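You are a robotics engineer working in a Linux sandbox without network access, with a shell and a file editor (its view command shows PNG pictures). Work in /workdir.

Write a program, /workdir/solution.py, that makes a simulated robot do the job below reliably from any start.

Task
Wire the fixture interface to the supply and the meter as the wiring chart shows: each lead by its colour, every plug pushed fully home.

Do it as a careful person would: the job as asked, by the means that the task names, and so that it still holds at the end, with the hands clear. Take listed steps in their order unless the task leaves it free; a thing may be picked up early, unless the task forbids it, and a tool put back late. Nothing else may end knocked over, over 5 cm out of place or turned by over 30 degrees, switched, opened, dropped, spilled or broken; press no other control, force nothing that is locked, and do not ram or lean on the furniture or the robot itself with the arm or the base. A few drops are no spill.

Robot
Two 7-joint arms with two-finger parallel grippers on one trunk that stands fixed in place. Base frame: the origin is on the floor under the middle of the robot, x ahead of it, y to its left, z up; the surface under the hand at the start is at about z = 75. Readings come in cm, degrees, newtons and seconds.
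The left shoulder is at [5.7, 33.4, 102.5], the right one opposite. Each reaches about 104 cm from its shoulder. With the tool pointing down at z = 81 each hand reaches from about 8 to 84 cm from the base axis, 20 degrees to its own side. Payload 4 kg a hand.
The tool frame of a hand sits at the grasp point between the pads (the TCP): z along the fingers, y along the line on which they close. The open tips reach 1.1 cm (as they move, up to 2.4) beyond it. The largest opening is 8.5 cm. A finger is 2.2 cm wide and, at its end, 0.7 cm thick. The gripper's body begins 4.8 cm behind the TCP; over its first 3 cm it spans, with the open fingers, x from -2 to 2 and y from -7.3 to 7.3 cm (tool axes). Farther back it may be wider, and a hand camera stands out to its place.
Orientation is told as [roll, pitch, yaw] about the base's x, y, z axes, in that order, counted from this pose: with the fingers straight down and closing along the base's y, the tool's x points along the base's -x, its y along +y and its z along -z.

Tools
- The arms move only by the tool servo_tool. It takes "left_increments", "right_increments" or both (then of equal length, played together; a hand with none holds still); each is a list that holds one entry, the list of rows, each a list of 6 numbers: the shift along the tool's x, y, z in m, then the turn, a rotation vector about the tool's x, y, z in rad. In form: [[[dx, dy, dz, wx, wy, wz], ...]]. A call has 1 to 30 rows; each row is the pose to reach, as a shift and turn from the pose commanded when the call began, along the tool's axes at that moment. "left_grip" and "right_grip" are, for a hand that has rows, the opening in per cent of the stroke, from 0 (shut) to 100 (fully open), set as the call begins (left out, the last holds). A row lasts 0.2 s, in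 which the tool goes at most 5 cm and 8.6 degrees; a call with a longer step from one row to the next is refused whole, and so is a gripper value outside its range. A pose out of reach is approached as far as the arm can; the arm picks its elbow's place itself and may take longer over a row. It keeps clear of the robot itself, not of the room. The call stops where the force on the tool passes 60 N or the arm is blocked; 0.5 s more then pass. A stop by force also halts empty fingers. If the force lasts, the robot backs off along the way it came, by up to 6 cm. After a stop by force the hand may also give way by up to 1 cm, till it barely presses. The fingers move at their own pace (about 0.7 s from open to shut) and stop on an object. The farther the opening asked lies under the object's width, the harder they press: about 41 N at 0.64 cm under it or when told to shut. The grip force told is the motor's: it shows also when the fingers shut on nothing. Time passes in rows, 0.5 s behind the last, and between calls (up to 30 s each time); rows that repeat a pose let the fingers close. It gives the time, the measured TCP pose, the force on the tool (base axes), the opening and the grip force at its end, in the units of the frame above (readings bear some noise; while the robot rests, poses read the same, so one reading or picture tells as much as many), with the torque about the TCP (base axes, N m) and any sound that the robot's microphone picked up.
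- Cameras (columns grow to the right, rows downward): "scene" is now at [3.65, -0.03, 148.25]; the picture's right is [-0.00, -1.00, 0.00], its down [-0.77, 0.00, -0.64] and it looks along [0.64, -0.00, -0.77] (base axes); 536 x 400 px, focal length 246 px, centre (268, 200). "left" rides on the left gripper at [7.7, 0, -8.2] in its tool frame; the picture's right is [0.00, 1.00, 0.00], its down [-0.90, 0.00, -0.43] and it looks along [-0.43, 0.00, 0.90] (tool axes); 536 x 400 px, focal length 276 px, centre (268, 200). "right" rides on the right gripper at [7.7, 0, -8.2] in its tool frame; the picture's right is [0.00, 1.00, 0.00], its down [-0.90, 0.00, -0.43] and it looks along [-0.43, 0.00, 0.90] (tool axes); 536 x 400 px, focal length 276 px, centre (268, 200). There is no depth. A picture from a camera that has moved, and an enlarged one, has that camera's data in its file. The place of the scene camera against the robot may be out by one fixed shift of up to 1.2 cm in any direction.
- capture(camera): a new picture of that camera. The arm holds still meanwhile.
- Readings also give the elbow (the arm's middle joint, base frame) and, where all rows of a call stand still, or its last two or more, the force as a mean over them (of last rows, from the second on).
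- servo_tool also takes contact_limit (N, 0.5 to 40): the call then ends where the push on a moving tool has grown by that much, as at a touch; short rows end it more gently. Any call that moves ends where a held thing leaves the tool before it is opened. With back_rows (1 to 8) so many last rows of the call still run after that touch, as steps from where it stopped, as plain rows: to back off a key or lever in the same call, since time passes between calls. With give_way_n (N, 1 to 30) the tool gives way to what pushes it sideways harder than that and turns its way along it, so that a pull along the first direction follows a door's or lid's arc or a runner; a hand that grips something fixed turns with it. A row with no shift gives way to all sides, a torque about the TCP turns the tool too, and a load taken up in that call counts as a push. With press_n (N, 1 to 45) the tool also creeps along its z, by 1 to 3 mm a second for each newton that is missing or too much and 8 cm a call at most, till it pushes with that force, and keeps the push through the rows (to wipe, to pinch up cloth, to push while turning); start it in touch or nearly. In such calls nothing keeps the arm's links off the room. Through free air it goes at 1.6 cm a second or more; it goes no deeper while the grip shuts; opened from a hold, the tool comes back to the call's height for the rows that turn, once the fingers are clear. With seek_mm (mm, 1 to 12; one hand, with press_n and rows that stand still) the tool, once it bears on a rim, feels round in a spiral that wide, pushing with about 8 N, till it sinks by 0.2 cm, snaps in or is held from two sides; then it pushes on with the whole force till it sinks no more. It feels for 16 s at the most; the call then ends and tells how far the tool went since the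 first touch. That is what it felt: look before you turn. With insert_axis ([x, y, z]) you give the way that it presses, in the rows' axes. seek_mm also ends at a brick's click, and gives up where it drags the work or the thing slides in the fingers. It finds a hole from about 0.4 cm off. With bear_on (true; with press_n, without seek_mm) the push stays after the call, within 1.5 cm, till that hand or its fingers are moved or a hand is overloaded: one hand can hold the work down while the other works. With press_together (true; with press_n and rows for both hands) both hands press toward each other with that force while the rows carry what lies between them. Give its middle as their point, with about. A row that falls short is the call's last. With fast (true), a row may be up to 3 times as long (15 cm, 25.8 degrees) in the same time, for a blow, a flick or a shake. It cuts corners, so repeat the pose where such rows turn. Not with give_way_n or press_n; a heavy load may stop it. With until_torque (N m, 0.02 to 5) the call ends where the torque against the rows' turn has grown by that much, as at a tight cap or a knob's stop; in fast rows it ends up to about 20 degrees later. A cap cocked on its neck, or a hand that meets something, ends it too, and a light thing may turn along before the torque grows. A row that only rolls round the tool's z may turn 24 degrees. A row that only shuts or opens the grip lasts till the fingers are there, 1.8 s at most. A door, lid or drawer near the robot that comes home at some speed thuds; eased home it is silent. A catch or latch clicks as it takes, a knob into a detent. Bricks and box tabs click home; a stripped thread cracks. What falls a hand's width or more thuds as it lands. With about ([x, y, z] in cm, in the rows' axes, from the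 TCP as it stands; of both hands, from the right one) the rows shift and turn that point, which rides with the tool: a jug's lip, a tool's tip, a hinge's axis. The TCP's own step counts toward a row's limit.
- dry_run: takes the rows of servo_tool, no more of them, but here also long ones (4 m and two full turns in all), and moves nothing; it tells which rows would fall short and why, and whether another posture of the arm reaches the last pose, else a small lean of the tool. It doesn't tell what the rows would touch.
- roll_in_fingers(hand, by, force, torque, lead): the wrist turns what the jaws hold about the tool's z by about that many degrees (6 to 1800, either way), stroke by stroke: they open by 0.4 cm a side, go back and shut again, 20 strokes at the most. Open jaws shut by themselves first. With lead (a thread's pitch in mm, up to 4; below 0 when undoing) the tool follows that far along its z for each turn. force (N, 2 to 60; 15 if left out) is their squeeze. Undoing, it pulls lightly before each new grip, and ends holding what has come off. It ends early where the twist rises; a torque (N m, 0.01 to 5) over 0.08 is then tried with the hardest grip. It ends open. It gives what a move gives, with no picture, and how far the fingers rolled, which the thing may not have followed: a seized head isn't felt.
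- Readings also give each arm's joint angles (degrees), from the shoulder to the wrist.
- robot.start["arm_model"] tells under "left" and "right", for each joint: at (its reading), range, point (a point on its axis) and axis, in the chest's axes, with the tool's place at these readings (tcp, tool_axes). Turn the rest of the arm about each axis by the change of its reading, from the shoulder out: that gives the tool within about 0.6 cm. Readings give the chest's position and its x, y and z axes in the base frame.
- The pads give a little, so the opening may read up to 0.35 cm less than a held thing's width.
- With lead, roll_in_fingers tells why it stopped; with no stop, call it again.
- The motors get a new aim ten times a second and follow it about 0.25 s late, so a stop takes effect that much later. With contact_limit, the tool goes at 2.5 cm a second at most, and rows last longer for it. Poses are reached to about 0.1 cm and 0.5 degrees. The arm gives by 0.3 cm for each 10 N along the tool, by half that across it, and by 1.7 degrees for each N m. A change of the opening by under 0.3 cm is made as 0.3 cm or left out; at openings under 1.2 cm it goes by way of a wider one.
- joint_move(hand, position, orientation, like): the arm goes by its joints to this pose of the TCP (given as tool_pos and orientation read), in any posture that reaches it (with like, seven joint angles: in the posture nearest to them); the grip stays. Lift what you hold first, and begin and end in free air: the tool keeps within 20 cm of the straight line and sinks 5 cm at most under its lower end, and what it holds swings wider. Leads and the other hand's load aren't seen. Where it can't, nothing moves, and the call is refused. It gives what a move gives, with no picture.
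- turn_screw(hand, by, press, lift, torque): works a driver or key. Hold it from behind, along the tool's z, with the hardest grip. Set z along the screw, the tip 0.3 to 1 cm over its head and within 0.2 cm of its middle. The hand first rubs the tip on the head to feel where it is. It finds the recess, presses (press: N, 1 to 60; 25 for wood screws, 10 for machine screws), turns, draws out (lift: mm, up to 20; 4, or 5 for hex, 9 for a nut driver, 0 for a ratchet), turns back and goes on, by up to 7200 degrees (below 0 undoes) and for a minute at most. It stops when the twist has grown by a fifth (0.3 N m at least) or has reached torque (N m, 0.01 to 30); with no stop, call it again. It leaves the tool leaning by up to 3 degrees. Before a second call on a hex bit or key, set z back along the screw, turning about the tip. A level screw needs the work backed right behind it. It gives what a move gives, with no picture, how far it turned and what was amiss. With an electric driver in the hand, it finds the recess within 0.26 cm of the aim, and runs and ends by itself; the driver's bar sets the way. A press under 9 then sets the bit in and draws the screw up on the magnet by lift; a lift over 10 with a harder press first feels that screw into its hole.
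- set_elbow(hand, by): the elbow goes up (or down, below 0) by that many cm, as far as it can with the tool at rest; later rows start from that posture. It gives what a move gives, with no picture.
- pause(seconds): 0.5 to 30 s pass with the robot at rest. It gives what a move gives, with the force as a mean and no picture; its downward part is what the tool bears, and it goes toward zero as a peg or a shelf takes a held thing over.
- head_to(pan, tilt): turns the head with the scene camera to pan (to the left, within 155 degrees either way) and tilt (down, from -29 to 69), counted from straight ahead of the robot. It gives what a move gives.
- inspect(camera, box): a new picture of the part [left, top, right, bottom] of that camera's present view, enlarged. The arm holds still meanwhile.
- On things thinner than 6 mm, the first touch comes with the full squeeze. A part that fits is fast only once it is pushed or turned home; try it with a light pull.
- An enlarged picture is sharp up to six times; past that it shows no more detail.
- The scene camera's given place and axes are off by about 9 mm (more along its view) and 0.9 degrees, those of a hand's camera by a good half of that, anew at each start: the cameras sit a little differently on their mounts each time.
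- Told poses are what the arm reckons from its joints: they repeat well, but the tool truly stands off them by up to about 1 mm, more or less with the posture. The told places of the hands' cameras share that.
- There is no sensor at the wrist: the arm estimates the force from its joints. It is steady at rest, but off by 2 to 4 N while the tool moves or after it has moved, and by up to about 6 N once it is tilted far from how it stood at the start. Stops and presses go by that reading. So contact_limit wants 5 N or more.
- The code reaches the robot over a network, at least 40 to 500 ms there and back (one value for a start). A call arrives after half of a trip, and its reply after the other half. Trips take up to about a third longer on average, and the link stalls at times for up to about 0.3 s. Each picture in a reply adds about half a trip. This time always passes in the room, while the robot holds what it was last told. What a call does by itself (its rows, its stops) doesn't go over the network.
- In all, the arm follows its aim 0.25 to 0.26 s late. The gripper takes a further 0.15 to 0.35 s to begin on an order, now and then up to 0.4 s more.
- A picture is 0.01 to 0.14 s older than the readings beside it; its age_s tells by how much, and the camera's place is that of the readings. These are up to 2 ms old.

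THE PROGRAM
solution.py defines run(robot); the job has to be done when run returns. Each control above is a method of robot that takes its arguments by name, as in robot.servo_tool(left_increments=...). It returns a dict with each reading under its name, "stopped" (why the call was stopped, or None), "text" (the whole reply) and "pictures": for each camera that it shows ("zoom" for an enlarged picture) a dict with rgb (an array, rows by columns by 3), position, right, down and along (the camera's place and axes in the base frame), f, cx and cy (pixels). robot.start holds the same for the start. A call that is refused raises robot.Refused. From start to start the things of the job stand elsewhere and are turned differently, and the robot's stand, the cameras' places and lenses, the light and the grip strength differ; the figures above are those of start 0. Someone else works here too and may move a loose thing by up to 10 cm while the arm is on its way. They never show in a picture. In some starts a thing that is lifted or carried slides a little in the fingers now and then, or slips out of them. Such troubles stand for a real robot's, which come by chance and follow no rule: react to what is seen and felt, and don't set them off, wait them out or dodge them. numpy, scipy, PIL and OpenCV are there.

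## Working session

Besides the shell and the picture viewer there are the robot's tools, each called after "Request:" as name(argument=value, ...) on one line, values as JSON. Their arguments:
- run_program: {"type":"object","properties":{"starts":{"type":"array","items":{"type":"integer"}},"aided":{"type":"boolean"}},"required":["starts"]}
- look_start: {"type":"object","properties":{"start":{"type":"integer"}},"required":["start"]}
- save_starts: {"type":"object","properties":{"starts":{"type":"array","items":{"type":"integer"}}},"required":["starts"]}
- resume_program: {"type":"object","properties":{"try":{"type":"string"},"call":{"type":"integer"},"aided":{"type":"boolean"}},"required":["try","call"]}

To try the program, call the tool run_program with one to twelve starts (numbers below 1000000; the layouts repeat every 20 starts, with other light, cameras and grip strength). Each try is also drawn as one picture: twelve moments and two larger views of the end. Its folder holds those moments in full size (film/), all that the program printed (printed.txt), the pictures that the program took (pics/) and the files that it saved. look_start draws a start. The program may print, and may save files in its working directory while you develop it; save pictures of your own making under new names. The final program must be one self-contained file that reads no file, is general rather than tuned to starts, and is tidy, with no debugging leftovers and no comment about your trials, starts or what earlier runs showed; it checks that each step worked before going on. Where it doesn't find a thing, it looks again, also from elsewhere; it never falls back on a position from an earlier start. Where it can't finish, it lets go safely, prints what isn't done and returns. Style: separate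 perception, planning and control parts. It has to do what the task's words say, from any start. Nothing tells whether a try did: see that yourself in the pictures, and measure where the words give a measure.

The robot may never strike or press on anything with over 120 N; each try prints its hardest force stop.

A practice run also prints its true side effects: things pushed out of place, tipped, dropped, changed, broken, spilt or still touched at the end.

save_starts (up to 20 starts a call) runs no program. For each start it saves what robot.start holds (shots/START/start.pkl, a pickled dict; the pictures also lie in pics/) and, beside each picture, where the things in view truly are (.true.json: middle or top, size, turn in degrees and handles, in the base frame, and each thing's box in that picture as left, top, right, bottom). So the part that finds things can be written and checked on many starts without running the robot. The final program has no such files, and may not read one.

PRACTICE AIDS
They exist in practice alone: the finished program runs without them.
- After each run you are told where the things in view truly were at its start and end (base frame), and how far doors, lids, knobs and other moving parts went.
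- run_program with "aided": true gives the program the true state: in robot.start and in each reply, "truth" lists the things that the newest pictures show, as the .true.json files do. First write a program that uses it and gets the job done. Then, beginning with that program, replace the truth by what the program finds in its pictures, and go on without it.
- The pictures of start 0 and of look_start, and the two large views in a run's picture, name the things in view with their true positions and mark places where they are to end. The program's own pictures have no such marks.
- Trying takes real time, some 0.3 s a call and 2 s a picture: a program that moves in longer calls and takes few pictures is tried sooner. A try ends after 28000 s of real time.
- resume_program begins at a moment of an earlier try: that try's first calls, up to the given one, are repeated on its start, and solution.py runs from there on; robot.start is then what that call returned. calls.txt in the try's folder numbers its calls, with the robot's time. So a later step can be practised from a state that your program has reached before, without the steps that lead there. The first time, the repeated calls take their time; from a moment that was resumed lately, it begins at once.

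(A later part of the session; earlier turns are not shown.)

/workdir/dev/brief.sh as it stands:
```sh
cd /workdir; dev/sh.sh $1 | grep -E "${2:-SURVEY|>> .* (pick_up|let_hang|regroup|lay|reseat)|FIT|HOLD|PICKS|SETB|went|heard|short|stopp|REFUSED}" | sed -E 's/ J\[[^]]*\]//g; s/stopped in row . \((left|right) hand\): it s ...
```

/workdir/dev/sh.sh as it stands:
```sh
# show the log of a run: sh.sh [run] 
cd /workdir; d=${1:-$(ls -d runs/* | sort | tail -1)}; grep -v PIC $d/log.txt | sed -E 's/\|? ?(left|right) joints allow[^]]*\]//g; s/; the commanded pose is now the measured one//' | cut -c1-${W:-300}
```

```bash
cd /workdir; dev/brief.sh | head -70
```

```text
SURVEY [(array([59.48, 4.03, 79.8 ]), -0.2), (array([71.53, 12.98, 79.8 ]), -0.3), (array([70.75, -6.67, 79.8 ]), 5.2)] [(array([ 0.97, -0.03, -0.5 ]), array([-0.62, 0.68, -0.14])), (array([ 0.28, 0.35, -0.83]), array([ 0.36, 0.11, -0.15])), (array([-0.22, -0.33, 1.46]), array([0.03, 0.31, 0.38
>> black pick_up
 FIT find_lying black q1.00 [87.84 70.98 75.65] tilt 90.0 az 40 err [25.97 40.77 0.05] tilt 90 cpu 0.4
 FIT find_lying black q0.99 [62.11 30.66 75.65] tilt 90.0 az -69 err [ 0.11 -0.01 0.05] tilt 90 cpu 0.4
 FIT find_lying black q0.98 [58.18 29.17 75.65] tilt 89.8 az -69 err [ 0.09 -0. 0.05] tilt 90 cpu 0.4
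33 DRY {'stopped': None, 'every row is in reach': ''} every row is in reach
 FIT fit_plug black q0.94 [62.06 30.62 75.65] tilt 90.0 az -69 err [ 0.06 -0.05 0.05] tilt 90 cpu 0.0
 FIT fit_plug black q0.90 [62.01 30.59 75.65] tilt 90.0 az -69 err [ 0.01 -0.08 0.05] tilt 90 cpu 0.0
 HOLD left [-0.44 -0.02 2.38] slant 38.0 w 1.27 ready True
 FIT find_hanging black q1.00 [56.32 30.74 85.41] tilt 3.6 az 70 err [ 0.42 0.55 -0.38] tilt 5 cpu 0.1
 FIT find_hanging black q1.00 [56.41 29.15 85.31] tilt 0.6 az -18 err [ 0.51 0.45 -0.58] tilt 3 cpu 0.1
 FIT find_hanging black q1.00 [56.07 28.78 85.7 ] tilt 1.6 az -21 err [ 0.08 0.18 -0.19] tilt 3 cpu 0.1
 FIT fit_plug black q0.97 [55.91 28.63 85.89] tilt 2.3 az -22 err [-0.08 0.04 0. ] tilt 3 cpu 0.0
 FIT fit_plug black q0.97 [55.91 28.63 85.89] tilt 2.3 az -22 err [-0.08 0.04 0. ] tilt 3 cpu 0.0
 FIT fit_plug black q0.96 [55.91 28.63 85.89] tilt 2.3 az -22 err [-0.08 0.04 0. ] tilt 3 cpu 0.0
 HOLD right [-0.08 0.01 2.14] slant 37.6 w 1.33 ready True left [-0.44 -0.02 2.38] slant 38.0 w 1.33 ready True
 FIT find_held black q0.88 [59.2 30.51 95.25] tilt 0.6 az 89 err [ 0. 0.01 -0.04] tilt 0 cpu 0.1
 FIT find_held black q0.89 [52.02 23.49 94.99] tilt 2.7 az 180 err [ 0. -0.01 -0.1 ] tilt 3 cpu 0.1
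 HOLD right [ 0.09 -0.01 2.26] slant 40.3 w 1.33 ready True left [-0.44 0.04 2.34] slant 38.7 w 1.33 ready True
65 servo t 125.8 r65 P24 R [58.05,15.9,82.92] [-0.3,-41.3,-0.4] F[-0.5,-1.6,2.3] w1.33 | went: [-0.05, 0.02, -1.02] | heard: snap | sank
66 servo t 130.0 r69 P24 L [71.5,9.86,82.66] [0.3,-40.9,-91.2] F[-0.8,0.6,2.6] w1.27 | went: [0.02, 0.11, -1.05] | heard: snap | sank
 FIT find_seated black q0.85 [59.53 15.9 81.06] tilt 0.5 az -180 err [ 0.03 -0. -0.13] tilt 1 cpu 0.0
 FIT find_seated black q0.81 [71.49 7.88 81.05] tilt 0.4 az 88 err [-0.01 -0.02 -0.14] tilt 1 cpu 0.0
>> orange pick_up
 FIT find_lying orange q0.99 [75.7 30.54 75.65] tilt 89.8 az -86 err [ 0.12 -0.04 0.05] tilt 90 cpu 0.2
 FIT find_lying orange q0.99 [79.9 30.86 75.65] tilt 89.8 az -85 err [ 0.12 -0.03 0.05] tilt 90 cpu 0.2
 FIT find_lying orange q0.66 [89.33 23.44 75.66] tilt 90.1 az -98 err [ 9.49 -7.45 0.06] tilt 90 cpu 0.2
75 DRY {'stopped': None, 'every row is in reach': ''} every row is in reach
 FIT fit_plug orange q0.97 [75.63 30.55 75.66] tilt 90.0 az -86 err [ 0.05 -0.04 0.06] tilt 90 cpu 0.0
 FIT fit_plug orange q0.97 [75.58 30.55 75.65] tilt 90.0 az -86 err [ 0. -0.04 0.05] tilt 90 cpu 0.0
 HOLD left [-0.5 0.03 2.42] slant 38.1 w 1.27 ready True
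 FIT find_hanging orange q1.00 [55.23 29.9 85.81] tilt 2.2 az 25 err [ 0.32 0.41 -0.48] tilt 4 cpu 0.0
 FIT find_hanging orange q0.99 [55.19 29.87 85.83] tilt 2.1 az 25 err [ 0.28 0.38 -0.46] tilt 4 cpu 0.0
 FIT fit_plug orange q0.97 [54.82 29.49 86.26] tilt 4.4 az 27 err [-0.08 0.01 -0.03] tilt 4 cpu 0.0
 FIT fit_plug orange q0.97 [54.81 29.49 86.25] tilt 4.4 az 27 err [-0.08 0.01 -0.03] tilt 4 cpu 0.0
 FIT fit_plug orange q0.95 [54.88 29.53 86.2 ] tilt 4.2 az 27 err [-0.02 0.05 -0.09] tilt 4 cpu 0.0
 HOLD right [-0.08 0.05 2.1 ] slant 37.1 w 1.33 ready True left [-0.5 0.03 2.42] slant 38.1 w 1.33 ready True
 FIT find_held orange q0.94 [59.18 30.45 95.26] tilt 0.5 az 88 err [-0.02 0.05 -0.03] tilt 1 cpu 0.1
 FIT find_held orange q0.91 [52.13 23.43 95.11] tilt 0.7 az 180 err [ 0.03 -0.07 -0.08] tilt 0 cpu 0.1
 HOLD right [-0.08 0. 2.15] slant 36.6 w 1.33 ready True left [-0.53 0.04 2.41] slant 38.4 w 1.33 ready True
105 servo t 204.4 r114 P24 R [58.1,5.7,82.82] [-0.4,-37.8,0.0] F[0.5,-1.7,2.4] w1.33 | went: [-0.06, 0.03, -1.0] | heard: snap | sank
106 servo t 208.5 r119 P24 L [71.52,13.35,82.65] [-0.2,-40.8,-91.1] F[-1.9,0.6,2.0] w1.27 | went: [0.05, 0.13, -1.07] | heard: snap | sank
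 FIT find_seated orange q0.86 [59.49 5.71 81.09] tilt 0.5 az 92 err [-0.01 0.01 -0.1 ] tilt 1 cpu 0.0
 FIT find_seated orange q0.80 [71.49 11.29 81.06] tilt 0.2 az 87 err [-0.01 -0.01 -0.13] tilt 1 cpu 0.0
>> red pick_up
 FIT find_lying red q0.99 [47.69 29.6 75.65] tilt 90.1 az -94 err [0.08 0.11 0.05] tilt 90 cpu 0.4
 FIT find_lying red q0.98 [51.88 29.34 75.65] tilt 90.3 az -94 err [0.07 0.05 0.06] tilt 90 cpu 0.4
 FIT find_lying red q0.83 [68.32 63.33 75.65] tilt 89.9 az -64 err [16.64 34.07 0.05] tilt 90 cpu 0.4
115 DRY {'stopped': None, 'every row is in reach': ''} every row is in reach
 FIT fit_plug red q0.96 [51.8 29.24 75.65] tilt 90.0 az -94 err [-0.02 -0.05 0.05] tilt 90 cpu 0.0
 FIT fit_plug red q0.95 [51.8 29.27 75.65] tilt 90.0 az -94 err [-0.02 -0.02 0.05] tilt 90 cpu 0.0
 HOLD left [-0.44 0.06 2.37] slant 38.1 w 1.33 ready True
 FIT find_hanging red q0.99 [56.64 30.19 85.52] tilt 2.4 az -19 err [ 0.44 0.8 -0.47] tilt 5 cpu 0.1
 FIT find_hanging red q0.99 [56.4 28.95 85.69] tilt 0.7 az 69 err [ 0.3 0.25 -0.4 ] tilt 3 cpu 0.1
 FIT find_hanging red q1.00 [56.41 28.94 85.68] tilt 0.6 az -20 err [ 0.31 0.24 -0.41] tilt 3 cpu 0.1
 FIT fit_plug red q0.97 [56.05 28.65 86.05] tilt 2.5 az -21 err [-0.04 -0.04 -0.04] tilt 3 cpu 0.0
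 FIT fit_plug red q0.97 [56.05 28.65 86.05] tilt 2.6 az -21 err [-0.04 -0.05 -0.04] tilt 3 cpu 0.0
 FIT fit_plug red q0.97 [56.05 28.65 86.05] tilt 2.5 az -21 err [-0.04 -0.04 -0.04] tilt 3 cpu 0.0
 HOLD right [-0.04 -0.02 2.06] slant 37.7 w 1.33 ready True left [-0.44 0.06 2.37] slant 38.1 w 1.33 ready True
 FIT find_held red q0.95 [59.14 30.52 95.17] tilt 0.4 az 87 err [ 0.04 0.02 -0.02] tilt 0 cpu 0.1
 FIT find_held red q0.94 [52.6 23.53 95.09] tilt 4.2 az 179 err [ 0.02 -0.07 -0.1 ] tilt 4 cpu 0.1
 HOLD right [-0.42 -0.01 2.43] slant 33.6 w 1.33 ready True left [-0.44 0.06 2.38] slant 38.6 w 1.33 ready True
148 servo t 286.9 r170 P24 R [57.71,19.29,82.93] [0.0,-35.4,-0.5] F[-0.3,-1.6,1.4] w1.33 | went: [-0.18, -0.09, -1.39] | heard: snap | sank
149 servo t 290.9 r174 P24 L [71.54,16.67,82.7] [-0.5,-40.9,-90.5] F[-1.0,-0.8,3.0] w1.33 | went: [0.03, 0.12, -1.05] | heard: snap | sank
 FIT find_seated red q0.93 [59.54 19.28 81.04] tilt 0.4 az 180 err [ 0.04 -0.02 -0.15] tilt 1 cpu 0.0
 FIT find_seated red q0.82 [71.5 14.68 81.02] tilt 0.1 az 89 err [ 0.01 -0.02 -0.17] tilt 1 cpu 0.0
>> yellow pick_up
 FIT find_lying yellow q1.00 [67.82 32.71 75.65] tilt 90.0 az -101 err [0.16 0.02 0.05] tilt 90 cpu 0.1
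 FIT find_lying yellow q0.99 [71.87 31.92 75.65] tilt 89.8 az -96 err [0.14 0.03 0.05] tilt 90 cpu 0.1
158 DRY {'stopped': None, 'every row is in reach': ''} every row is in reach
```

```bash
cd /workdir && ls . parts dev runs | head -120 && wc -l parts/*.py && dev/brief.sh runs/019_start0 | tail -n +60 | cut -c1-200 | head -150
```

```text
.:
__pycache__
dev
parts
pics
runs
shots
solution.py
start0
tmp

dev:
base.py
brief.sh
build.sh
e1.py
e2.py
e3.py
e4.py
e5.py
e6.py
e7.py
kin.py
last.sh
log.py
m.py
sh.sh
trace.py
vis0.py

parts:
p00_head.py
p10_geometry.py
p20_sockets.py
p30_plugs.py
p40_chart.py
p50_planning.py
p60_control.py
p70_job.py

runs:
002_start0
003_start0
004_start0
005_start0
005_start11
005_start7
006_start0
007_start0
008_start0
009_start0
010_start0
011_start0
012_start0
013_start0
014_start0
015_start0
016_start0
017_start0
018_start0
019_start0
   54 parts/p00_head.py
  132 parts/p10_geometry.py
  136 parts/p20_sockets.py
  215 parts/p30_plugs.py
   60 parts/p40_chart.py
  134 parts/p50_planning.py
  171 parts/p60_control.py
  312 parts/p70_job.py
 1214 total
 FIT find_held red q0.95 [59.14 30.52 95.17] tilt 0.4 az 87 err [ 0.04 0.02 -0.02] tilt 0 cpu 0.1
 FIT find_held red q0.94 [52.6 23.53 95.09] tilt 4.2 az 179 err [ 0.02 -0.07 -0.1 ] tilt 4 cpu 0.1
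 HOLD right [-0.42 -0.01 2.43] slant 33.6 w 1.33 ready True left [-0.44 0.06 2.38] slant 38.6 w 1.33 ready True
148 servo t 286.9 r170 P24 R [57.71,19.29,82.93] [0.0,-35.4,-0.5] F[-0.3,-1.6,1.4] w1.33 | went: [-0.18, -0.09, -1.39] | heard: snap | sank
149 servo t 290.9 r174 P24 L [71.54,16.67,82.7] [-0.5,-40.9,-90.5] F[-1.0,-0.8,3.0] w1.33 | went: [0.03, 0.12, -1.05] | heard: snap | sank
 FIT find_seated red q0.93 [59.54 19.28 81.04] tilt 0.4 az 180 err [ 0.04 -0.02 -0.15] tilt 1 cpu 0.0
 FIT find_seated red q0.82 [71.5 14.68 81.02] tilt 0.1 az 89 err [ 0.01 -0.02 -0.17] tilt 1 cpu 0.0
>> yellow pick_up
 FIT find_lying yellow q1.00 [67.82 32.71 75.65] tilt 90.0 az -101 err [0.16 0.02 0.05] tilt 90 cpu 0.1
 FIT find_lying yellow q0.99 [71.87 31.92 75.65] tilt 89.8 az -96 err [0.14 0.03 0.05] tilt 90 cpu 0.1
158 DRY {'stopped': None, 'every row is in reach': ''} every row is in reach
 FIT fit_plug yellow q0.97 [67.73 32.66 75.66] tilt 89.9 az -101 err [ 0.08 -0.03 0.06] tilt 90 cpu 0.0
 FIT fit_plug yellow q0.95 [67.72 32.65 75.66] tilt 89.9 az -101 err [ 0.06 -0.04 0.06] tilt 90 cpu 0.0
 HOLD left [-0.4 -0.03 2.38] slant 37.9 w 1.27 ready True
 FIT find_hanging yellow q0.98 [55.31 29.92 85.63] tilt 2.0 az 28 err [ 0.4 0.42 -0.36] tilt 3 cpu 0.1
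 FIT find_hanging yellow q0.99 [55.08 29.65 85.88] tilt 1.6 az 29 err [ 0.18 0.16 -0.11] tilt 3 cpu 0.1
 FIT fit_plug yellow q0.97 [54.94 29.51 86.03] tilt 3.5 az 31 err [0.04 0.02 0.04] tilt 3 cpu 0.0
 FIT fit_plug yellow q0.97 [54.93 29.51 86.03] tilt 3.6 az 31 err [0.04 0.02 0.04] tilt 3 cpu 0.0
 FIT fit_plug yellow q0.97 [54.93 29.5 86.03] tilt 3.8 az 31 err [0.04 0.02 0.04] tilt 3 cpu 0.0
 HOLD right [-0.09 0.03 2.02] slant 37.3 w 1.33 ready True left [-0.4 -0.03 2.38] slant 37.9 w 1.33 ready True
 FIT find_held yellow q0.95 [59.14 30.43 95.15] tilt 0.8 az 88 err [ 0.04 0.03 -0.04] tilt 1 cpu 0.1
 FIT find_held yellow q0.91 [52.12 23.48 95.06] tilt 1.7 az 179 err [ 0.03 -0.02 -0.13] tilt 1 cpu 0.1
 HOLD right [-0.07 0. 2.08] slant 35.7 w 1.33 ready True left [-0.42 0.05 2.39] slant 38.5 w 1.33 ready True
189 servo t 367.7 r226 P24 R [58.19,12.51,82.76] [0.0,-36.9,-0.6] F[1.1,-1.9,3.2] w1.33 | went: [-0.09, 0.01, -0.97] | heard: snap | sank
190 servo t 371.8 r232 P24 L [71.51,20.04,82.73] [-0.5,-40.7,-90.7] F[-1.5,-0.3,2.8] w1.27 | went: [0.04, 0.13, -1.05] | heard: snap | sank
 FIT find_seated yellow q0.85 [59.51 12.49 81.04] tilt 0.4 az -179 err [ 0.01 -0.01 -0.15] tilt 1 cpu 0.0
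 FIT find_seated yellow q0.79 [71.51 18.09 81.06] tilt 0.1 az 89 err [ 0.01 -0.01 -0.13] tilt 1 cpu 0.0
>> blue pick_up
 FIT find_lying blue q1.00 [ 71.55 -20.58 75.65] tilt 89.8 az 96 err [-0.08 0. 0.05] tilt 90 cpu 0.3
 FIT find_lying blue q0.99 [ 67.37 -21.09 75.66] tilt 90.0 az 97 err [-0.17 0. 0.06] tilt 90 cpu 0.3
 FIT find_lying blue q0.83 [ 74.86 -57.69 75.65] tilt 89.8 az 179 err [ 2.97 -37.39 0.05] tilt 90 cpu 0.3
200 DRY {'stopped': None, 'every row is in reach': ''} every row is in reach
 FIT fit_plug blue q0.94 [ 67.42 -21.09 75.66] tilt 89.8 az 97 err [-0.11 -0.01 0.06] tilt 90 cpu 0.0
 FIT fit_plug blue q0.93 [ 67.47 -21.09 75.66] tilt 89.9 az 97 err [-0.06 -0.01 0.06] tilt 90 cpu 0.0
 HOLD right [-0.41 -0.05 2.43] slant 37.9 w 1.27 ready True
 FIT find_hanging blue q1.00 [ 55.01 -21.61 85.4 ] tilt 1.3 az -27 err [ 0.3 -0.21 -0.39] tilt 3 cpu 0.1
 FIT find_hanging blue q1.00 [ 55.01 -21.6 85.41] tilt 1.3 az -27 err [ 0.3 -0.21 -0.38] tilt 3 cpu 0.1
 FIT fit_plug blue q0.97 [ 54.77 -21.42 85.69] tilt 3.0 az -27 err [ 0.08 -0.03 -0.1 ] tilt 3 cpu 0.0
 FIT fit_plug blue q0.97 [ 54.77 -21.41 85.69] tilt 2.9 az -27 err [ 0.07 -0.03 -0.1 ] tilt 3 cpu 0.0
 FIT fit_plug blue q0.96 [ 54.77 -21.42 85.69] tilt 2.8 az -27 err [ 0.07 -0.03 -0.1 ] tilt 3 cpu 0.0
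 HOLD left [-0.01 -0.02 2.03] slant 37.6 w 1.27 ready True right [-0.41 -0.05 2.43] slant 37.9 w 1.33 ready True
 FIT find_held blue q0.94 [ 58.7 -24.54 95.19] tilt 0.4 az -86 err [-0.1 -0.04 -0. ] tilt 1 cpu 0.1
 FIT find_held blue q0.93 [ 51.82 -17.37 95.18] tilt 1.1 az 179 err [-0.08 0.03 -0.01] tilt 0 cpu 0.1
 HOLD left [0.06 0.03 1.93] slant 38.1 w 1.27 ready True right [-0.37 0.06 2.45] slant 37.8 w 1.33 ready True
231 servo t 451.5 r289 P24 L [58.25,-4.54,82.75] [0.1,-39.0,0.1] F[-0.8,0.4,3.5] w1.27 | went: [-0.05, -0.01, -1.0] | heard: snap | sank
232 servo t 455.6 r294 P24 R [70.52,-3.52,82.8] [-0.2,-40.8,95.8] F[-2.9,0.6,0.7] w1.27 | went: [0.03, -0.16, -1.06] | heard: snap | sank
 FIT find_seated blue q0.90 [59.45 -4.51 81.14] tilt 0.5 az -180 err [-0.05 -0.01 -0.05] tilt 1 cpu 0.0
 FIT find_seated blue q0.78 [70.28 -1.59 81.16] tilt 0.1 az -83 err [-0.02 0.01 -0.03] tilt 2 cpu 0.0
>> green pick_up
 FIT find_lying green q0.99 [ 52.49 -24.55 75.65] tilt 90.1 az 82 cpu 0.2
 FIT find_lying green q0.99 [ 48.18 -23.21 75.65] tilt 90.0 az 81 cpu 0.2
 FIT find_lying green q0.45 [ 48.36 -36.63 75.65] tilt 90.1 az -174 cpu 0.2
241 DRY {'stopped': None, 'every row is in reach': ''} every row is in reach
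 FIT fit_plug green q0.95 [ 48.29 -23.28 75.66] tilt 90.0 az 82 cpu 0.0
 FIT fit_plug green q0.94 [ 48.29 -23.29 75.66] tilt 89.9 az 81 cpu 0.0
 HOLD right [-0.46 -0. 2.35] slant 37.8 w 1.33 ready True
 FIT find_hanging green q0.97 [ 54.28 -22.51 85.35] tilt 3.7 az 65 cpu 0.1
 FIT find_hanging green q0.98 [ 55.43 -20.15 85.36] tilt 1.5 az 60 cpu 0.1
 FIT find_hanging green q0.99 [ 56.17 -19.96 85.25] tilt 2.6 az 59 cpu 0.1
 FIT find_hanging green q1.00 [ 55.29 -21.45 85.25] tilt 1.1 az 62 cpu 0.1
 FIT find_hanging green q1.00 [ 55.24 -21.57 85.25] tilt 1.1 az 63 cpu 0.1
 FIT find_hanging green q1.00 [ 55.28 -21.6 85.2 ] tilt 1.1 az -27 cpu 0.0
 FIT fit_plug green q0.96 [ 55. -21.38 85.54] tilt 2.8 az -28 cpu 0.0
 FIT fit_plug green q0.96 [ 55.01 -21.38 85.54] tilt 3.0 az -28 cpu 0.0
 FIT fit_plug green q0.96 [ 55.01 -21.38 85.54] tilt 2.9 az -28 cpu 0.0
 HOLD left [-0.05 -0.01 2.09] slant 38.0 w 1.33 ready True right [-0.46 -0. 2.35] slant 37.8 w 1.33 ready True
 FIT find_held green q0.96 [ 58.81 -24.49 95.2 ] tilt 0.2 az -84 cpu 0.1
 FIT find_held green q0.92 [ 51.76 -17.42 95.23] tilt 0.5 az 177 cpu 0.1
 HOLD left [0.02 0.03 1.97] slant 37.7 w 1.33 ready True right [-0.46 0.06 2.35] slant 37.7 w 1.33 ready True
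279 servo t 535.2 r353 P24 L [58.2,2.28,82.76] [0.0,-38.6,-0.2] F[-1.9,1.0,2.1] w1.33 | went: [-0.06, 0.0, -0.98] | heard: snap | sank
280 servo t 539.2 r358 P24 R [70.88,-6.85,82.7] [0.5,-40.1,95.5] F[-1.8,-0.5,0.8] w1.27 | went: [0.05, -0.14, -1.04] | heard: snap | sank
 FIT find_seated green q0.89 [59.47 2.29 81.11] tilt 0.0 az 179 cpu 0.0
 FIT find_seated green q0.81 [70.59 -4.98 81.14] tilt 0.5 az -171 cpu 0.0
>> white pick_up
 FIT find_lying white q1.00 [ 79.23 -22.46 75.65] tilt 89.9 az 90 cpu 0.4
 FIT find_lying white q0.99 [ 75.03 -22.51 75.65] tilt 90.0 az 90 cpu 0.4
 FIT find_lying white q0.88 [ 42.98 -31.09 75.65] tilt 90.1 az -114 cpu 0.4
289 DRY {'stopped': None, 'every row is in reach': ''} every row is in reach
 FIT fit_plug white q0.95 [ 75.04 -22.45 75.66] tilt 89.9 az 90 cpu 0.0
 FIT fit_plug white q0.95 [ 75.06 -22.46 75.66] tilt 90.0 az 90 cpu 0.0
 HOLD right [-0.45 -0.02 2.39] slant 37.9 w 1.33 ready True
 FIT find_hanging white q0.93 [ 55.25 -21.58 85.31] tilt 1.2 az 64 cpu 0.1
 FIT find_hanging white q0.91 [ 51.15 -11.15 86.16] tilt 14.2 az 30 cpu 0.1
 FIT find_hanging white q0.88 [ 54.99 -21.34 85.61] tilt 1.3 az 62 cpu 0.1
 FIT find_hanging white q0.89 [ 54.69 -21.07 85.96] tilt 3.0 az 61 cpu 0.1
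 FIT fit_plug white q0.74 [ 54.91 -21.29 85.71] tilt 2.2 az 62 cpu 0.0
 FIT fit_plug white q0.74 [ 54.91 -21.29 85.71] tilt 2.1 az 62 cpu 0.0
 FIT fit_plug white q0.74 [ 54.98 -21.35 85.62] tilt 1.7 az 63 cpu 0.0
 HOLD left [-0.07 -0.01 2.06] slant 38.4 w 1.33 ready True right [-0.45 -0.02 2.39] slant 37.9 w 1.27 ready True
 FIT find_held white q0.63 [ 58.87 -24.52 95.17] tilt 0.1 az -85 cpu 0.1
 FIT find_held white q0.56 [ 51.92 -17.25 95.06] tilt 1.4 az 179 cpu 0.1
 HOLD left [0.01 0.14 2.1 ] slant 37.3 w 1.33 ready True right [-0.44 0.04 2.44] slant 37.8 w 1.27 ready True
323 servo t 616.4 r413 P24 L [58.05,-11.33,82.85] [0.2,-38.6,-0.1] F[-0.7,0.4,2.6] w1.33 | went: [-0.08, -0.03, -1.0] | heard: snap | sank
324 servo t 620.5 r419 P24 R [71.22,-10.24,82.75] [0.6,-40.3,95.9] F[-3.6,-0.9,-0.1] w1.27 | went: [0.08, -0.12, -1.05] | heard: snap | sank
 FIT find_seated white q0.74 [ 59.42 -11.29 81.22] tilt 1.0 az 94 cpu 0.0
 FIT find_seated white q0.66 [70.91 -8.36 81.31] tilt 0.8 az -167 cpu 0.0
>> purple pick_up
 FIT find_lying purple q0.98 [ 56.62 -20.19 75.65] tilt 89.9 az 64 cpu 0.1
 FIT find_lying purple q0.98 [ 60.5 -21.84 75.65] tilt 89.9 az 64 cpu 0.1
333 DRY {'stopped': None, 'every row is in reach': ''} every row is in reach
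 FIT fit_plug purple q0.96 [ 60.57 -21.88 75.66] tilt 89.8 az 64 cpu 0.0
 FIT fit_plug purple q0.95 [ 60.62 -21.86 75.66] tilt 89.9 az 64 cpu 0.0
 HOLD right [-0.44 0.03 2.38] slant 38.1 w 1.27 ready True
 FIT find_hanging purple q0.98 [ 54.9 -19.1 85.59] tilt 1.8 az 21 cpu 0.0
 FIT find_hanging purple q0.99 [ 55.22 -18.29 85.67] tilt 3.9 az 20 cpu 0.0
 FIT find_hanging purple q1.00 [ 57.05 -21.02 85.09] tilt 2.4 az 17 cpu 0.0
 FIT find_hanging purple q0.99 [ 57.11 -22.28 85.26] tilt 5.4 az 19 cpu 0.0
 FIT find_hanging purple q1.00 [ 56.55 -21.16 84.87] tilt 0.6 az 16 cpu 0.1
 FIT find_hanging purple q1.00 [ 56. -20.66 85.36] tilt 2.1 az 20 cpu 0.0
 FIT find_hanging purple q1.00 [ 56.22 -20.83 85.11] tilt 1.0 az 18 cpu 0.1
 FIT fit_plug purple q0.97 [ 55.95 -20.64 85.43] tilt 3.0 az 19 cpu 0.0
 FIT fit_plug purple q0.97 [ 55.95 -20.64 85.43] tilt 3.0 az 19 cpu 0.0
 FIT fit_plug purple q0.97 [ 55.95 -20.64 85.43] tilt 3.0 az 19 cpu 0.0
 HOLD left [0.02 0.01 2.07] slant 37.3 w 1.33 ready True right [-0.44 0.03 2.38] slant 38.1 w 1.27 ready True
 FIT find_held purple q0.97 [ 58.84 -24.51 95.17] tilt 0.4 az -84 cpu 0.1
 FIT find_held purple q0.94 [ 51.64 -17.42 95.17] tilt 1.6 az 178 cpu 0.1
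 HOLD left [0.15 0.06 1.95] slant 39.1 w 1.27 ready True right [-0.44 0.05 2.4 ] slant 38.5 w 1.33 ready True
373 servo t 702.8 r477 P24 L [58.26,-1.16,82.83] [0.0,-40.0,0.0] F[-0.9,1.1,3.4] w1.27 | went: [-0.06, -0.01, -0.95] | heard: snap | sank
374 servo t 707.0 r483 P24 R [71.46,-13.66,82.73] [-0.1,-40.9,95.8] F[-2.8,1.9,1.8] w1.27 | went: [0.03, -0.13, -1.05] | heard: snap | sank
 FIT find_seated purple q0.85 [59.46 -1.1 81.14] tilt 0.8 az 180 cpu 0.0
 FIT find_seated purple q0.78 [ 71.24 -11.74 81.17] tilt 0.3 az -85 cpu 0.0
```

```bash
cd /workdir && cat parts/p00_head.py parts/p10_geometry.py parts/p20_sockets.py
```

```text
"""Wires the fixture interface to the supply and the meter as the wiring chart shows."""

from copy import copy
from dataclasses import dataclass
from itertools import permutations, product

import cv2
import numpy as np
from scipy import ndimage
from scipy.optimize import least_squares, linear_sum_assignment
from scipy.spatial.transform import Rotation
from scipy.special import erf

UP = np.array([0.0, 0.0, 1.0])

# Sockets and boxes (all lengths in cm)
SOCKET_COUNTS = {"interface": 10, "supply": 4, "meter": 4}
INSTRUMENT_SIDES = {"supply": 1, "meter": -1}
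SOCKET_PITCH = 3.4
HOLE_RADIUS, BRASS_RADIUS, COLLAR_RADIUS = 0.21, 0.47, 0.83
BOX_HEIGHT = 4.8
BENCH_GUESS = 75.0
CHART_BEHIND, CHART_LEAN, DOT_RADIUS = 9.0, 15.0, 0.6

# Plugs and leads
BODY_LENGTH, BODY_WIDTH, BODY_ROUNDING = 2.75, 1.3, 0.2
PIN_LENGTH, BOOT_LENGTH = 1.4, 0.85
HANG_OUT, HANG_DOWN = 3.6, 24.0
PIN_RADIUS, BOOT_RADII = 0.15, (0.43, 0.3)
TIP = np.array([0.0, 0.0, BODY_LENGTH / 2 + PIN_LENGTH])
HUES = {"red": (2, 10), "orange": (26, 10), "yellow": (52, 13), "green": (139, 28), "blue": (219, 18),
        "purple": (267, 20)}
COLOURS = (*HUES, "black", "white")

# How far a guess of a plug's pose may be off: shifts (cm) and turns (degrees) in the plug's axes
LYING_SPREAD = np.array([0.05, 2.0, 2.0, 30.0, 2.0, 2.0])
SEATED_SPREAD = np.array([0.06, 0.06, 1.0, 2.0, 2.0, 10.0])
HANGING_SPREAD = np.array([3.0, 3.0, 3.0, 6.0, 6.0, 30.0])
HELD_SPREAD = np.array([1.0, 0.08, 1.0, 1.0, 10.0, 4.0])
EDGE_NOISE, VIEW_DISAGREEMENT = 0.05, 0.04
SURE = 0.55

# The robot
SHOULDER = np.array([5.7, 33.4, 102.5])
SHOULDER_TO_WRIST, WRIST_TO_TOOL = 73.5, 31.0
STROKE, PAD_HALF_WIDTH, PAD_TIP = 8.5, 1.1, 2.4
PICK_OPENING, CATCH_OPENING, RELEASE_OPENING = 2.6, 3.9, 2.3
ROW_CM, ROW_DEGREES, ROWS_PER_CALL = 4.2, 7.5, 30


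class Setback(Exception):
    """A step didn't work; the job may still be taken up again from what the senses tell."""


# ============================================================================
# Geometry
# ============================================================================

def unit(v):
    v = np.asarray(v, float)
    return v / np.linalg.norm(v, axis=-1, keepdims=True)


def level(azimuth):
    """The level unit vector with this azimuth (degrees from the base's x)."""
    a = np.radians(azimuth)
    return np.array([np.cos(a), np.sin(a), 0.0])


def azimuth_of(v):
    return float(np.degrees(np.arctan2(v[1], v[0])))


def wrap(degrees):
    return (degrees + 180.0) % 360.0 - 180.0


def turned(axis, degrees):
    return Rotation.from_rotvec(unit(axis) * np.radians(degrees)).as_matrix()


def angle_between(a, b):
    return float(np.degrees(np.arccos(np.clip(unit(a) @ unit(b), -1.0, 1.0))))


def axes_from(z, x):
    """Axes (as columns) with this z, and their x as near to the given one as may be."""
    z = unit(z)
    x = unit(np.asarray(x, float) - z * (z @ x))
    return np.column_stack([x, np.cross(z, x), z])


@dataclass
class Pose:
    at: np.ndarray
    axes: np.ndarray

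    def shifted(self, shift):
        return Pose(self.at + shift, self.axes)

    def to_base(self, points):
        return self.at + np.asarray(points, float) @ self.axes.T

    def to_tool(self, points):
        return (np.asarray(points, float) - self.at) @ self.axes

    def carrying(self, other):
        """The pose in the base frame of something that has the pose `other` in this frame."""
        return Pose(self.to_base(other.at), self.axes @ other.axes)

    def seeing(self, other):
        """The pose in this frame of something that has the pose `other` in the base frame."""
        return Pose(self.to_tool(other.at), self.axes.T @ other.axes)

    def nudged(self, change):
        """Shifted by three numbers (cm) and turned by three more (rad), all in its own axes."""
        return self.carrying(Pose(np.asarray(change[:3], float), Rotation.from_rotvec(change[3:]).as_matrix()))

    def gap(self, other):
        """Distance (cm) and angle (degrees) to another pose."""
        return (float(np.linalg.norm(other.at - self.at)),
                float(np.degrees(Rotation.from_matrix(self.axes.T @ other.axes).magnitude())))


def stance(at, azimuth, lean=0.0, roll=0.0):
    """A tool pose with the camera toward `azimuth`, the hand leaning that way by `lean`, rolled about that line."""
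    return Pose(np.asarray(at, float),
                Rotation.from_euler("ZXY", [azimuth, roll, lean], degrees=True).as_matrix() * [1, -1, -1])


def stance_angles(pose):
    """Azimuth, lean and roll of a tool pose."""
    return Rotation.from_matrix(pose.axes * [1, -1, -1]).as_euler("ZXY", degrees=True)[[0, 2, 1]]


def plane_grid(centre, half, step, first=(1, 0, 0), second=(0, 1, 0)):
    """Points of a rectangle, `step` apart, as an array of rows and columns."""
    a, b = (np.arange(-round(h / step), round(h / step) + 1) * step for h in half)
    return (np.asarray(centre, float) + a[:, None, None] * np.asarray(first, float)
            + b[None, :, None] * np.asarray(second, float))


class View:
    """A picture and its pinhole camera, put right by `mount` (a shift and a turn in its own axes)."""

    def __init__(self, picture, mount=np.zeros(6)):
        self.picture = picture
        self.rgb = np.asarray(picture["rgb"], np.float32)
        told = Rotation.from_matrix(np.column_stack([picture[k] for k in ("right", "down", "along")]))
        self.told = Pose(np.asarray(picture["position"], float), told.as_matrix())
        self.f = float(picture["f"])
        self.centre = np.array([picture["cx"], picture["cy"]], float) - 0.5
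        self.size = np.array(self.rgb.shape[1::-1])
        self.remount(mount)

    def remount(self, mount):
        self.at = self.told.to_base(mount[:3])
        self.axes = self.told.axes @ Rotation.from_rotvec(mount[3:]).as_matrix()
        return self

    def project(self, points):
        d = (np.asarray(points, float) - self.at) @ self.axes
        return self.centre + self.f * d[..., :2] / np.maximum(d[..., 2:], 1e-3)

    def ray(self, pixels):
        flat = (np.asarray(pixels, float) - self.centre) / self.f
        return unit(np.concatenate([flat, np.ones(flat.shape[:-1] + (1,))], -1) @ self.axes.T)

    def on_plane(self, pixels, point, normal=UP):
        d = self.ray(pixels)
        return self.at + d * ((np.asarray(point) - self.at) @ normal / (d @ normal))[..., None]

    def shows(self, points):
        pixels = self.project(points)
        return np.all((pixels >= 0) & (pixels <= self.size - 1), axis=-1)

    def sample(self, points, image=None):
        """The picture's values at a grid of points; zero where it doesn't show them."""
        pixels = np.clip(self.project(points), -1e4, 1e4).astype(np.float32)
        return cv2.remap(self.rgb if image is None else image, pixels[..., 0], pixels[..., 1],
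                         cv2.INTER_LINEAR, borderMode=cv2.BORDER_CONSTANT)

    def pixel_size(self, point):
        return float(np.linalg.norm(np.asarray(point) - self.at)) / self.f


# ============================================================================
# Perception: sockets, and the cameras' mounts
# ============================================================================

def peak_offset(three):
    """Where the parabola through three values peaks, counted from the middle one."""
    bend = three[0] - 2 * three[1] + three[2]
    return float(np.clip(0.5 * (three[0] - three[2]) / bend, -1, 1)) if bend < 0 else 0.0


def peaks_of(match, least, grid, step):
    """The peaks of a match over a level grid: rows of x, y, z and the match."""
    peaks = (match == ndimage.maximum_filter(match, int(1.2 / step))) & (match > least)
    found = []
    for i, j in np.argwhere(peaks[1:-1, 1:-1]) + 1:
        fine = [peak_offset(match[i - 1:i + 2, j]), peak_offset(match[i, j - 1:j + 2]), 0]
        found.append(np.r_[grid[i, j] + np.array(fine) * step, match[i, j]])
    return np.array(sorted(found, key=lambda peak: -peak[3])[:60]).reshape(-1, 4)


def find_rings(view, centre, half, step=0.06):
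    """Sockets (brass rings in dark collars) on the level of `centre`: rows of x, y, z, match."""
    grid = plane_grid(centre, half, step)
    image = view.sample(grid)
    blur = max(0.04, 0.9 * view.pixel_size(centre)) * np.sqrt(2)
    n = int(np.ceil(COLLAR_RADIUS / step))
    radius = np.hypot(*np.mgrid[-n:n + 1, -n:n + 1]) * step
    inside = (radius <= COLLAR_RADIUS - 0.1 - 0.7 * blur).astype(np.float32)
    ring = erf((radius - HOLE_RADIUS) / blur) - erf((radius - BRASS_RADIUS) / blur)
    ring = (ring - (ring * inside).sum() / inside.sum()) * inside
    ring = (ring / np.linalg.norm(ring) / np.sqrt(inside.sum())).astype(np.float32)
    inside /= inside.sum()
    warm = image[..., :2].mean(-1)
    spread = cv2.filter2D(warm ** 2, -1, inside) - cv2.filter2D(warm, -1, inside) ** 2
    match = cv2.filter2D(warm, -1, ring) / np.sqrt(np.maximum(spread, 0) + 16)
    brass = cv2.filter2D(warm - image[..., 2], -1, ring)
    return peaks_of(match * (brass > 2), 0.7, grid, step)


@dataclass
class Row:
    """A row of sockets, counted from the robot's left; `heading` points to the box's back."""
    middle: np.ndarray
    heading: float
    count: int

    @property
    def back(self):
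        return level(self.heading)

    @property
    def left(self):
        return level(self.heading + 90)

    def sockets(self):
        return self.middle - np.outer(np.arange(self.count) - (self.count - 1) / 2, self.left) * SOCKET_PITCH


def find_row(rings, count):
    """The best row of `count` evenly spaced rings that runs across the bench, or None."""
    best, best_score = None, 0.0
    slots = np.arange(count)
    for a, b in permutations(rings, 2):
        span = b[:3] - a[:3]
        apart = int(round(np.linalg.norm(span) / SOCKET_PITCH))
        if not 1 <= apart < count or span[1] > -abs(span[0]) \
                or abs(np.linalg.norm(span) / apart / SOCKET_PITCH - 1) > 0.08:
            continue
        for first in range(count - apart):
            points = a[:3] + np.outer(slots - first, span / apart)
            gaps = np.linalg.norm(points[:, None] - rings[None, :, :3], axis=2)
            near = gaps.min(1) < 0.35
            score = (rings[gaps.argmin(1), 3] - gaps.min(1))[near].sum()
            if near[0] and near[-1] and near.mean() >= 0.75 and score > best_score:
                best, best_score = Row(points.mean(0), azimuth_of(span) + 90, count), score
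    return best


def find_rows(rings):
    """The row of the interface and, behind it, those of the supply and the meter; or None."""
    interface = find_row(rings, SOCKET_COUNTS["interface"])
    if interface is None:
        return None
    offset = rings[:, :3] - interface.middle
    behind = (offset @ interface.back > 5) & (offset @ interface.back < 20) & (np.abs(offset @ interface.left) < 24)
    rows = {"interface": interface}
    for box, side in INSTRUMENT_SIDES.items():
        rows[box] = find_row(rings[behind & (side * offset @ interface.left > 0)], SOCKET_COUNTS[box])
    return rows if all(rows.values()) else None


def all_sockets(rows):
    return np.vstack([row.sockets() for row in rows.values()])


def match_sockets(view, sockets, slack):
    """Which of the sockets a view shows, its camera being up to `slack` off, and at which pixels."""
    low, high = sockets.min(0), sockets.max(0)
    rings = find_rings(view, (low + high) / 2, (high - low)[:2] / 2 + slack + 2)
    rings = rings[rings[:, 3] > 0.8]
    pixels = view.project(rings[:, :3])
    best, best_score = (np.zeros(0, int), np.zeros((0, 2))), 0.0
    for rise in np.linspace(-0.6, 0.6, 5) * slack:
        offsets = view.on_plane(pixels, low + UP * rise)[:, None, :2] - sockets[None, :, :2]
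        for shift in offsets[np.linalg.norm(offsets, axis=2) < slack]:
            gaps = np.linalg.norm(offsets - shift, axis=2)
            near = gaps.min(1) < 0.7
            score = (1 - gaps.min(1)[near]).sum() - 0.2 * np.linalg.norm(shift)
            if score > best_score:
                best, best_score = (gaps.argmin(1)[near], pixels[near]), score
    return best


def adjust(rows, mounts, sightings):
    """Socket rows and camera mounts that explain the sightings (camera, view, indices, pixels) best."""
    cameras = list(mounts)
    spread = np.tile([0.6, 0.6, 0.6, 0.012, 0.012, 0.012], len(cameras))

    def unpack(x):
        new_rows = {box: Row(np.r_[x[3 * k:3 * k + 2], x[9]], x[3 * k + 2], row.count)
                    for k, (box, row) in enumerate(rows.items())}
        return new_rows, dict(zip(cameras, x[10:].reshape(-1, 6)))

    def misses(x):
        new_rows, new_mounts = unpack(x)
        sockets = all_sockets(new_rows)
        return np.concatenate([(view.remount(new_mounts[camera]).project(sockets[indices]) - pixels).ravel()
                               * view.pixel_size(sockets[0]) for camera, view, indices, pixels in sightings])

    first = np.concatenate([[*row.middle[:2], row.heading] for row in rows.values()]
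                           + [[rows["interface"].middle[2]]] + list(mounts.values()))
    fit = least_squares(lambda x: np.r_[misses(x) / 0.06, x[10:] / spread], first, loss="soft_l1",
                        x_scale=np.r_[np.ones(10), spread])
    return (*unpack(fit.x), float(np.median(np.abs(misses(fit.x)))))
```

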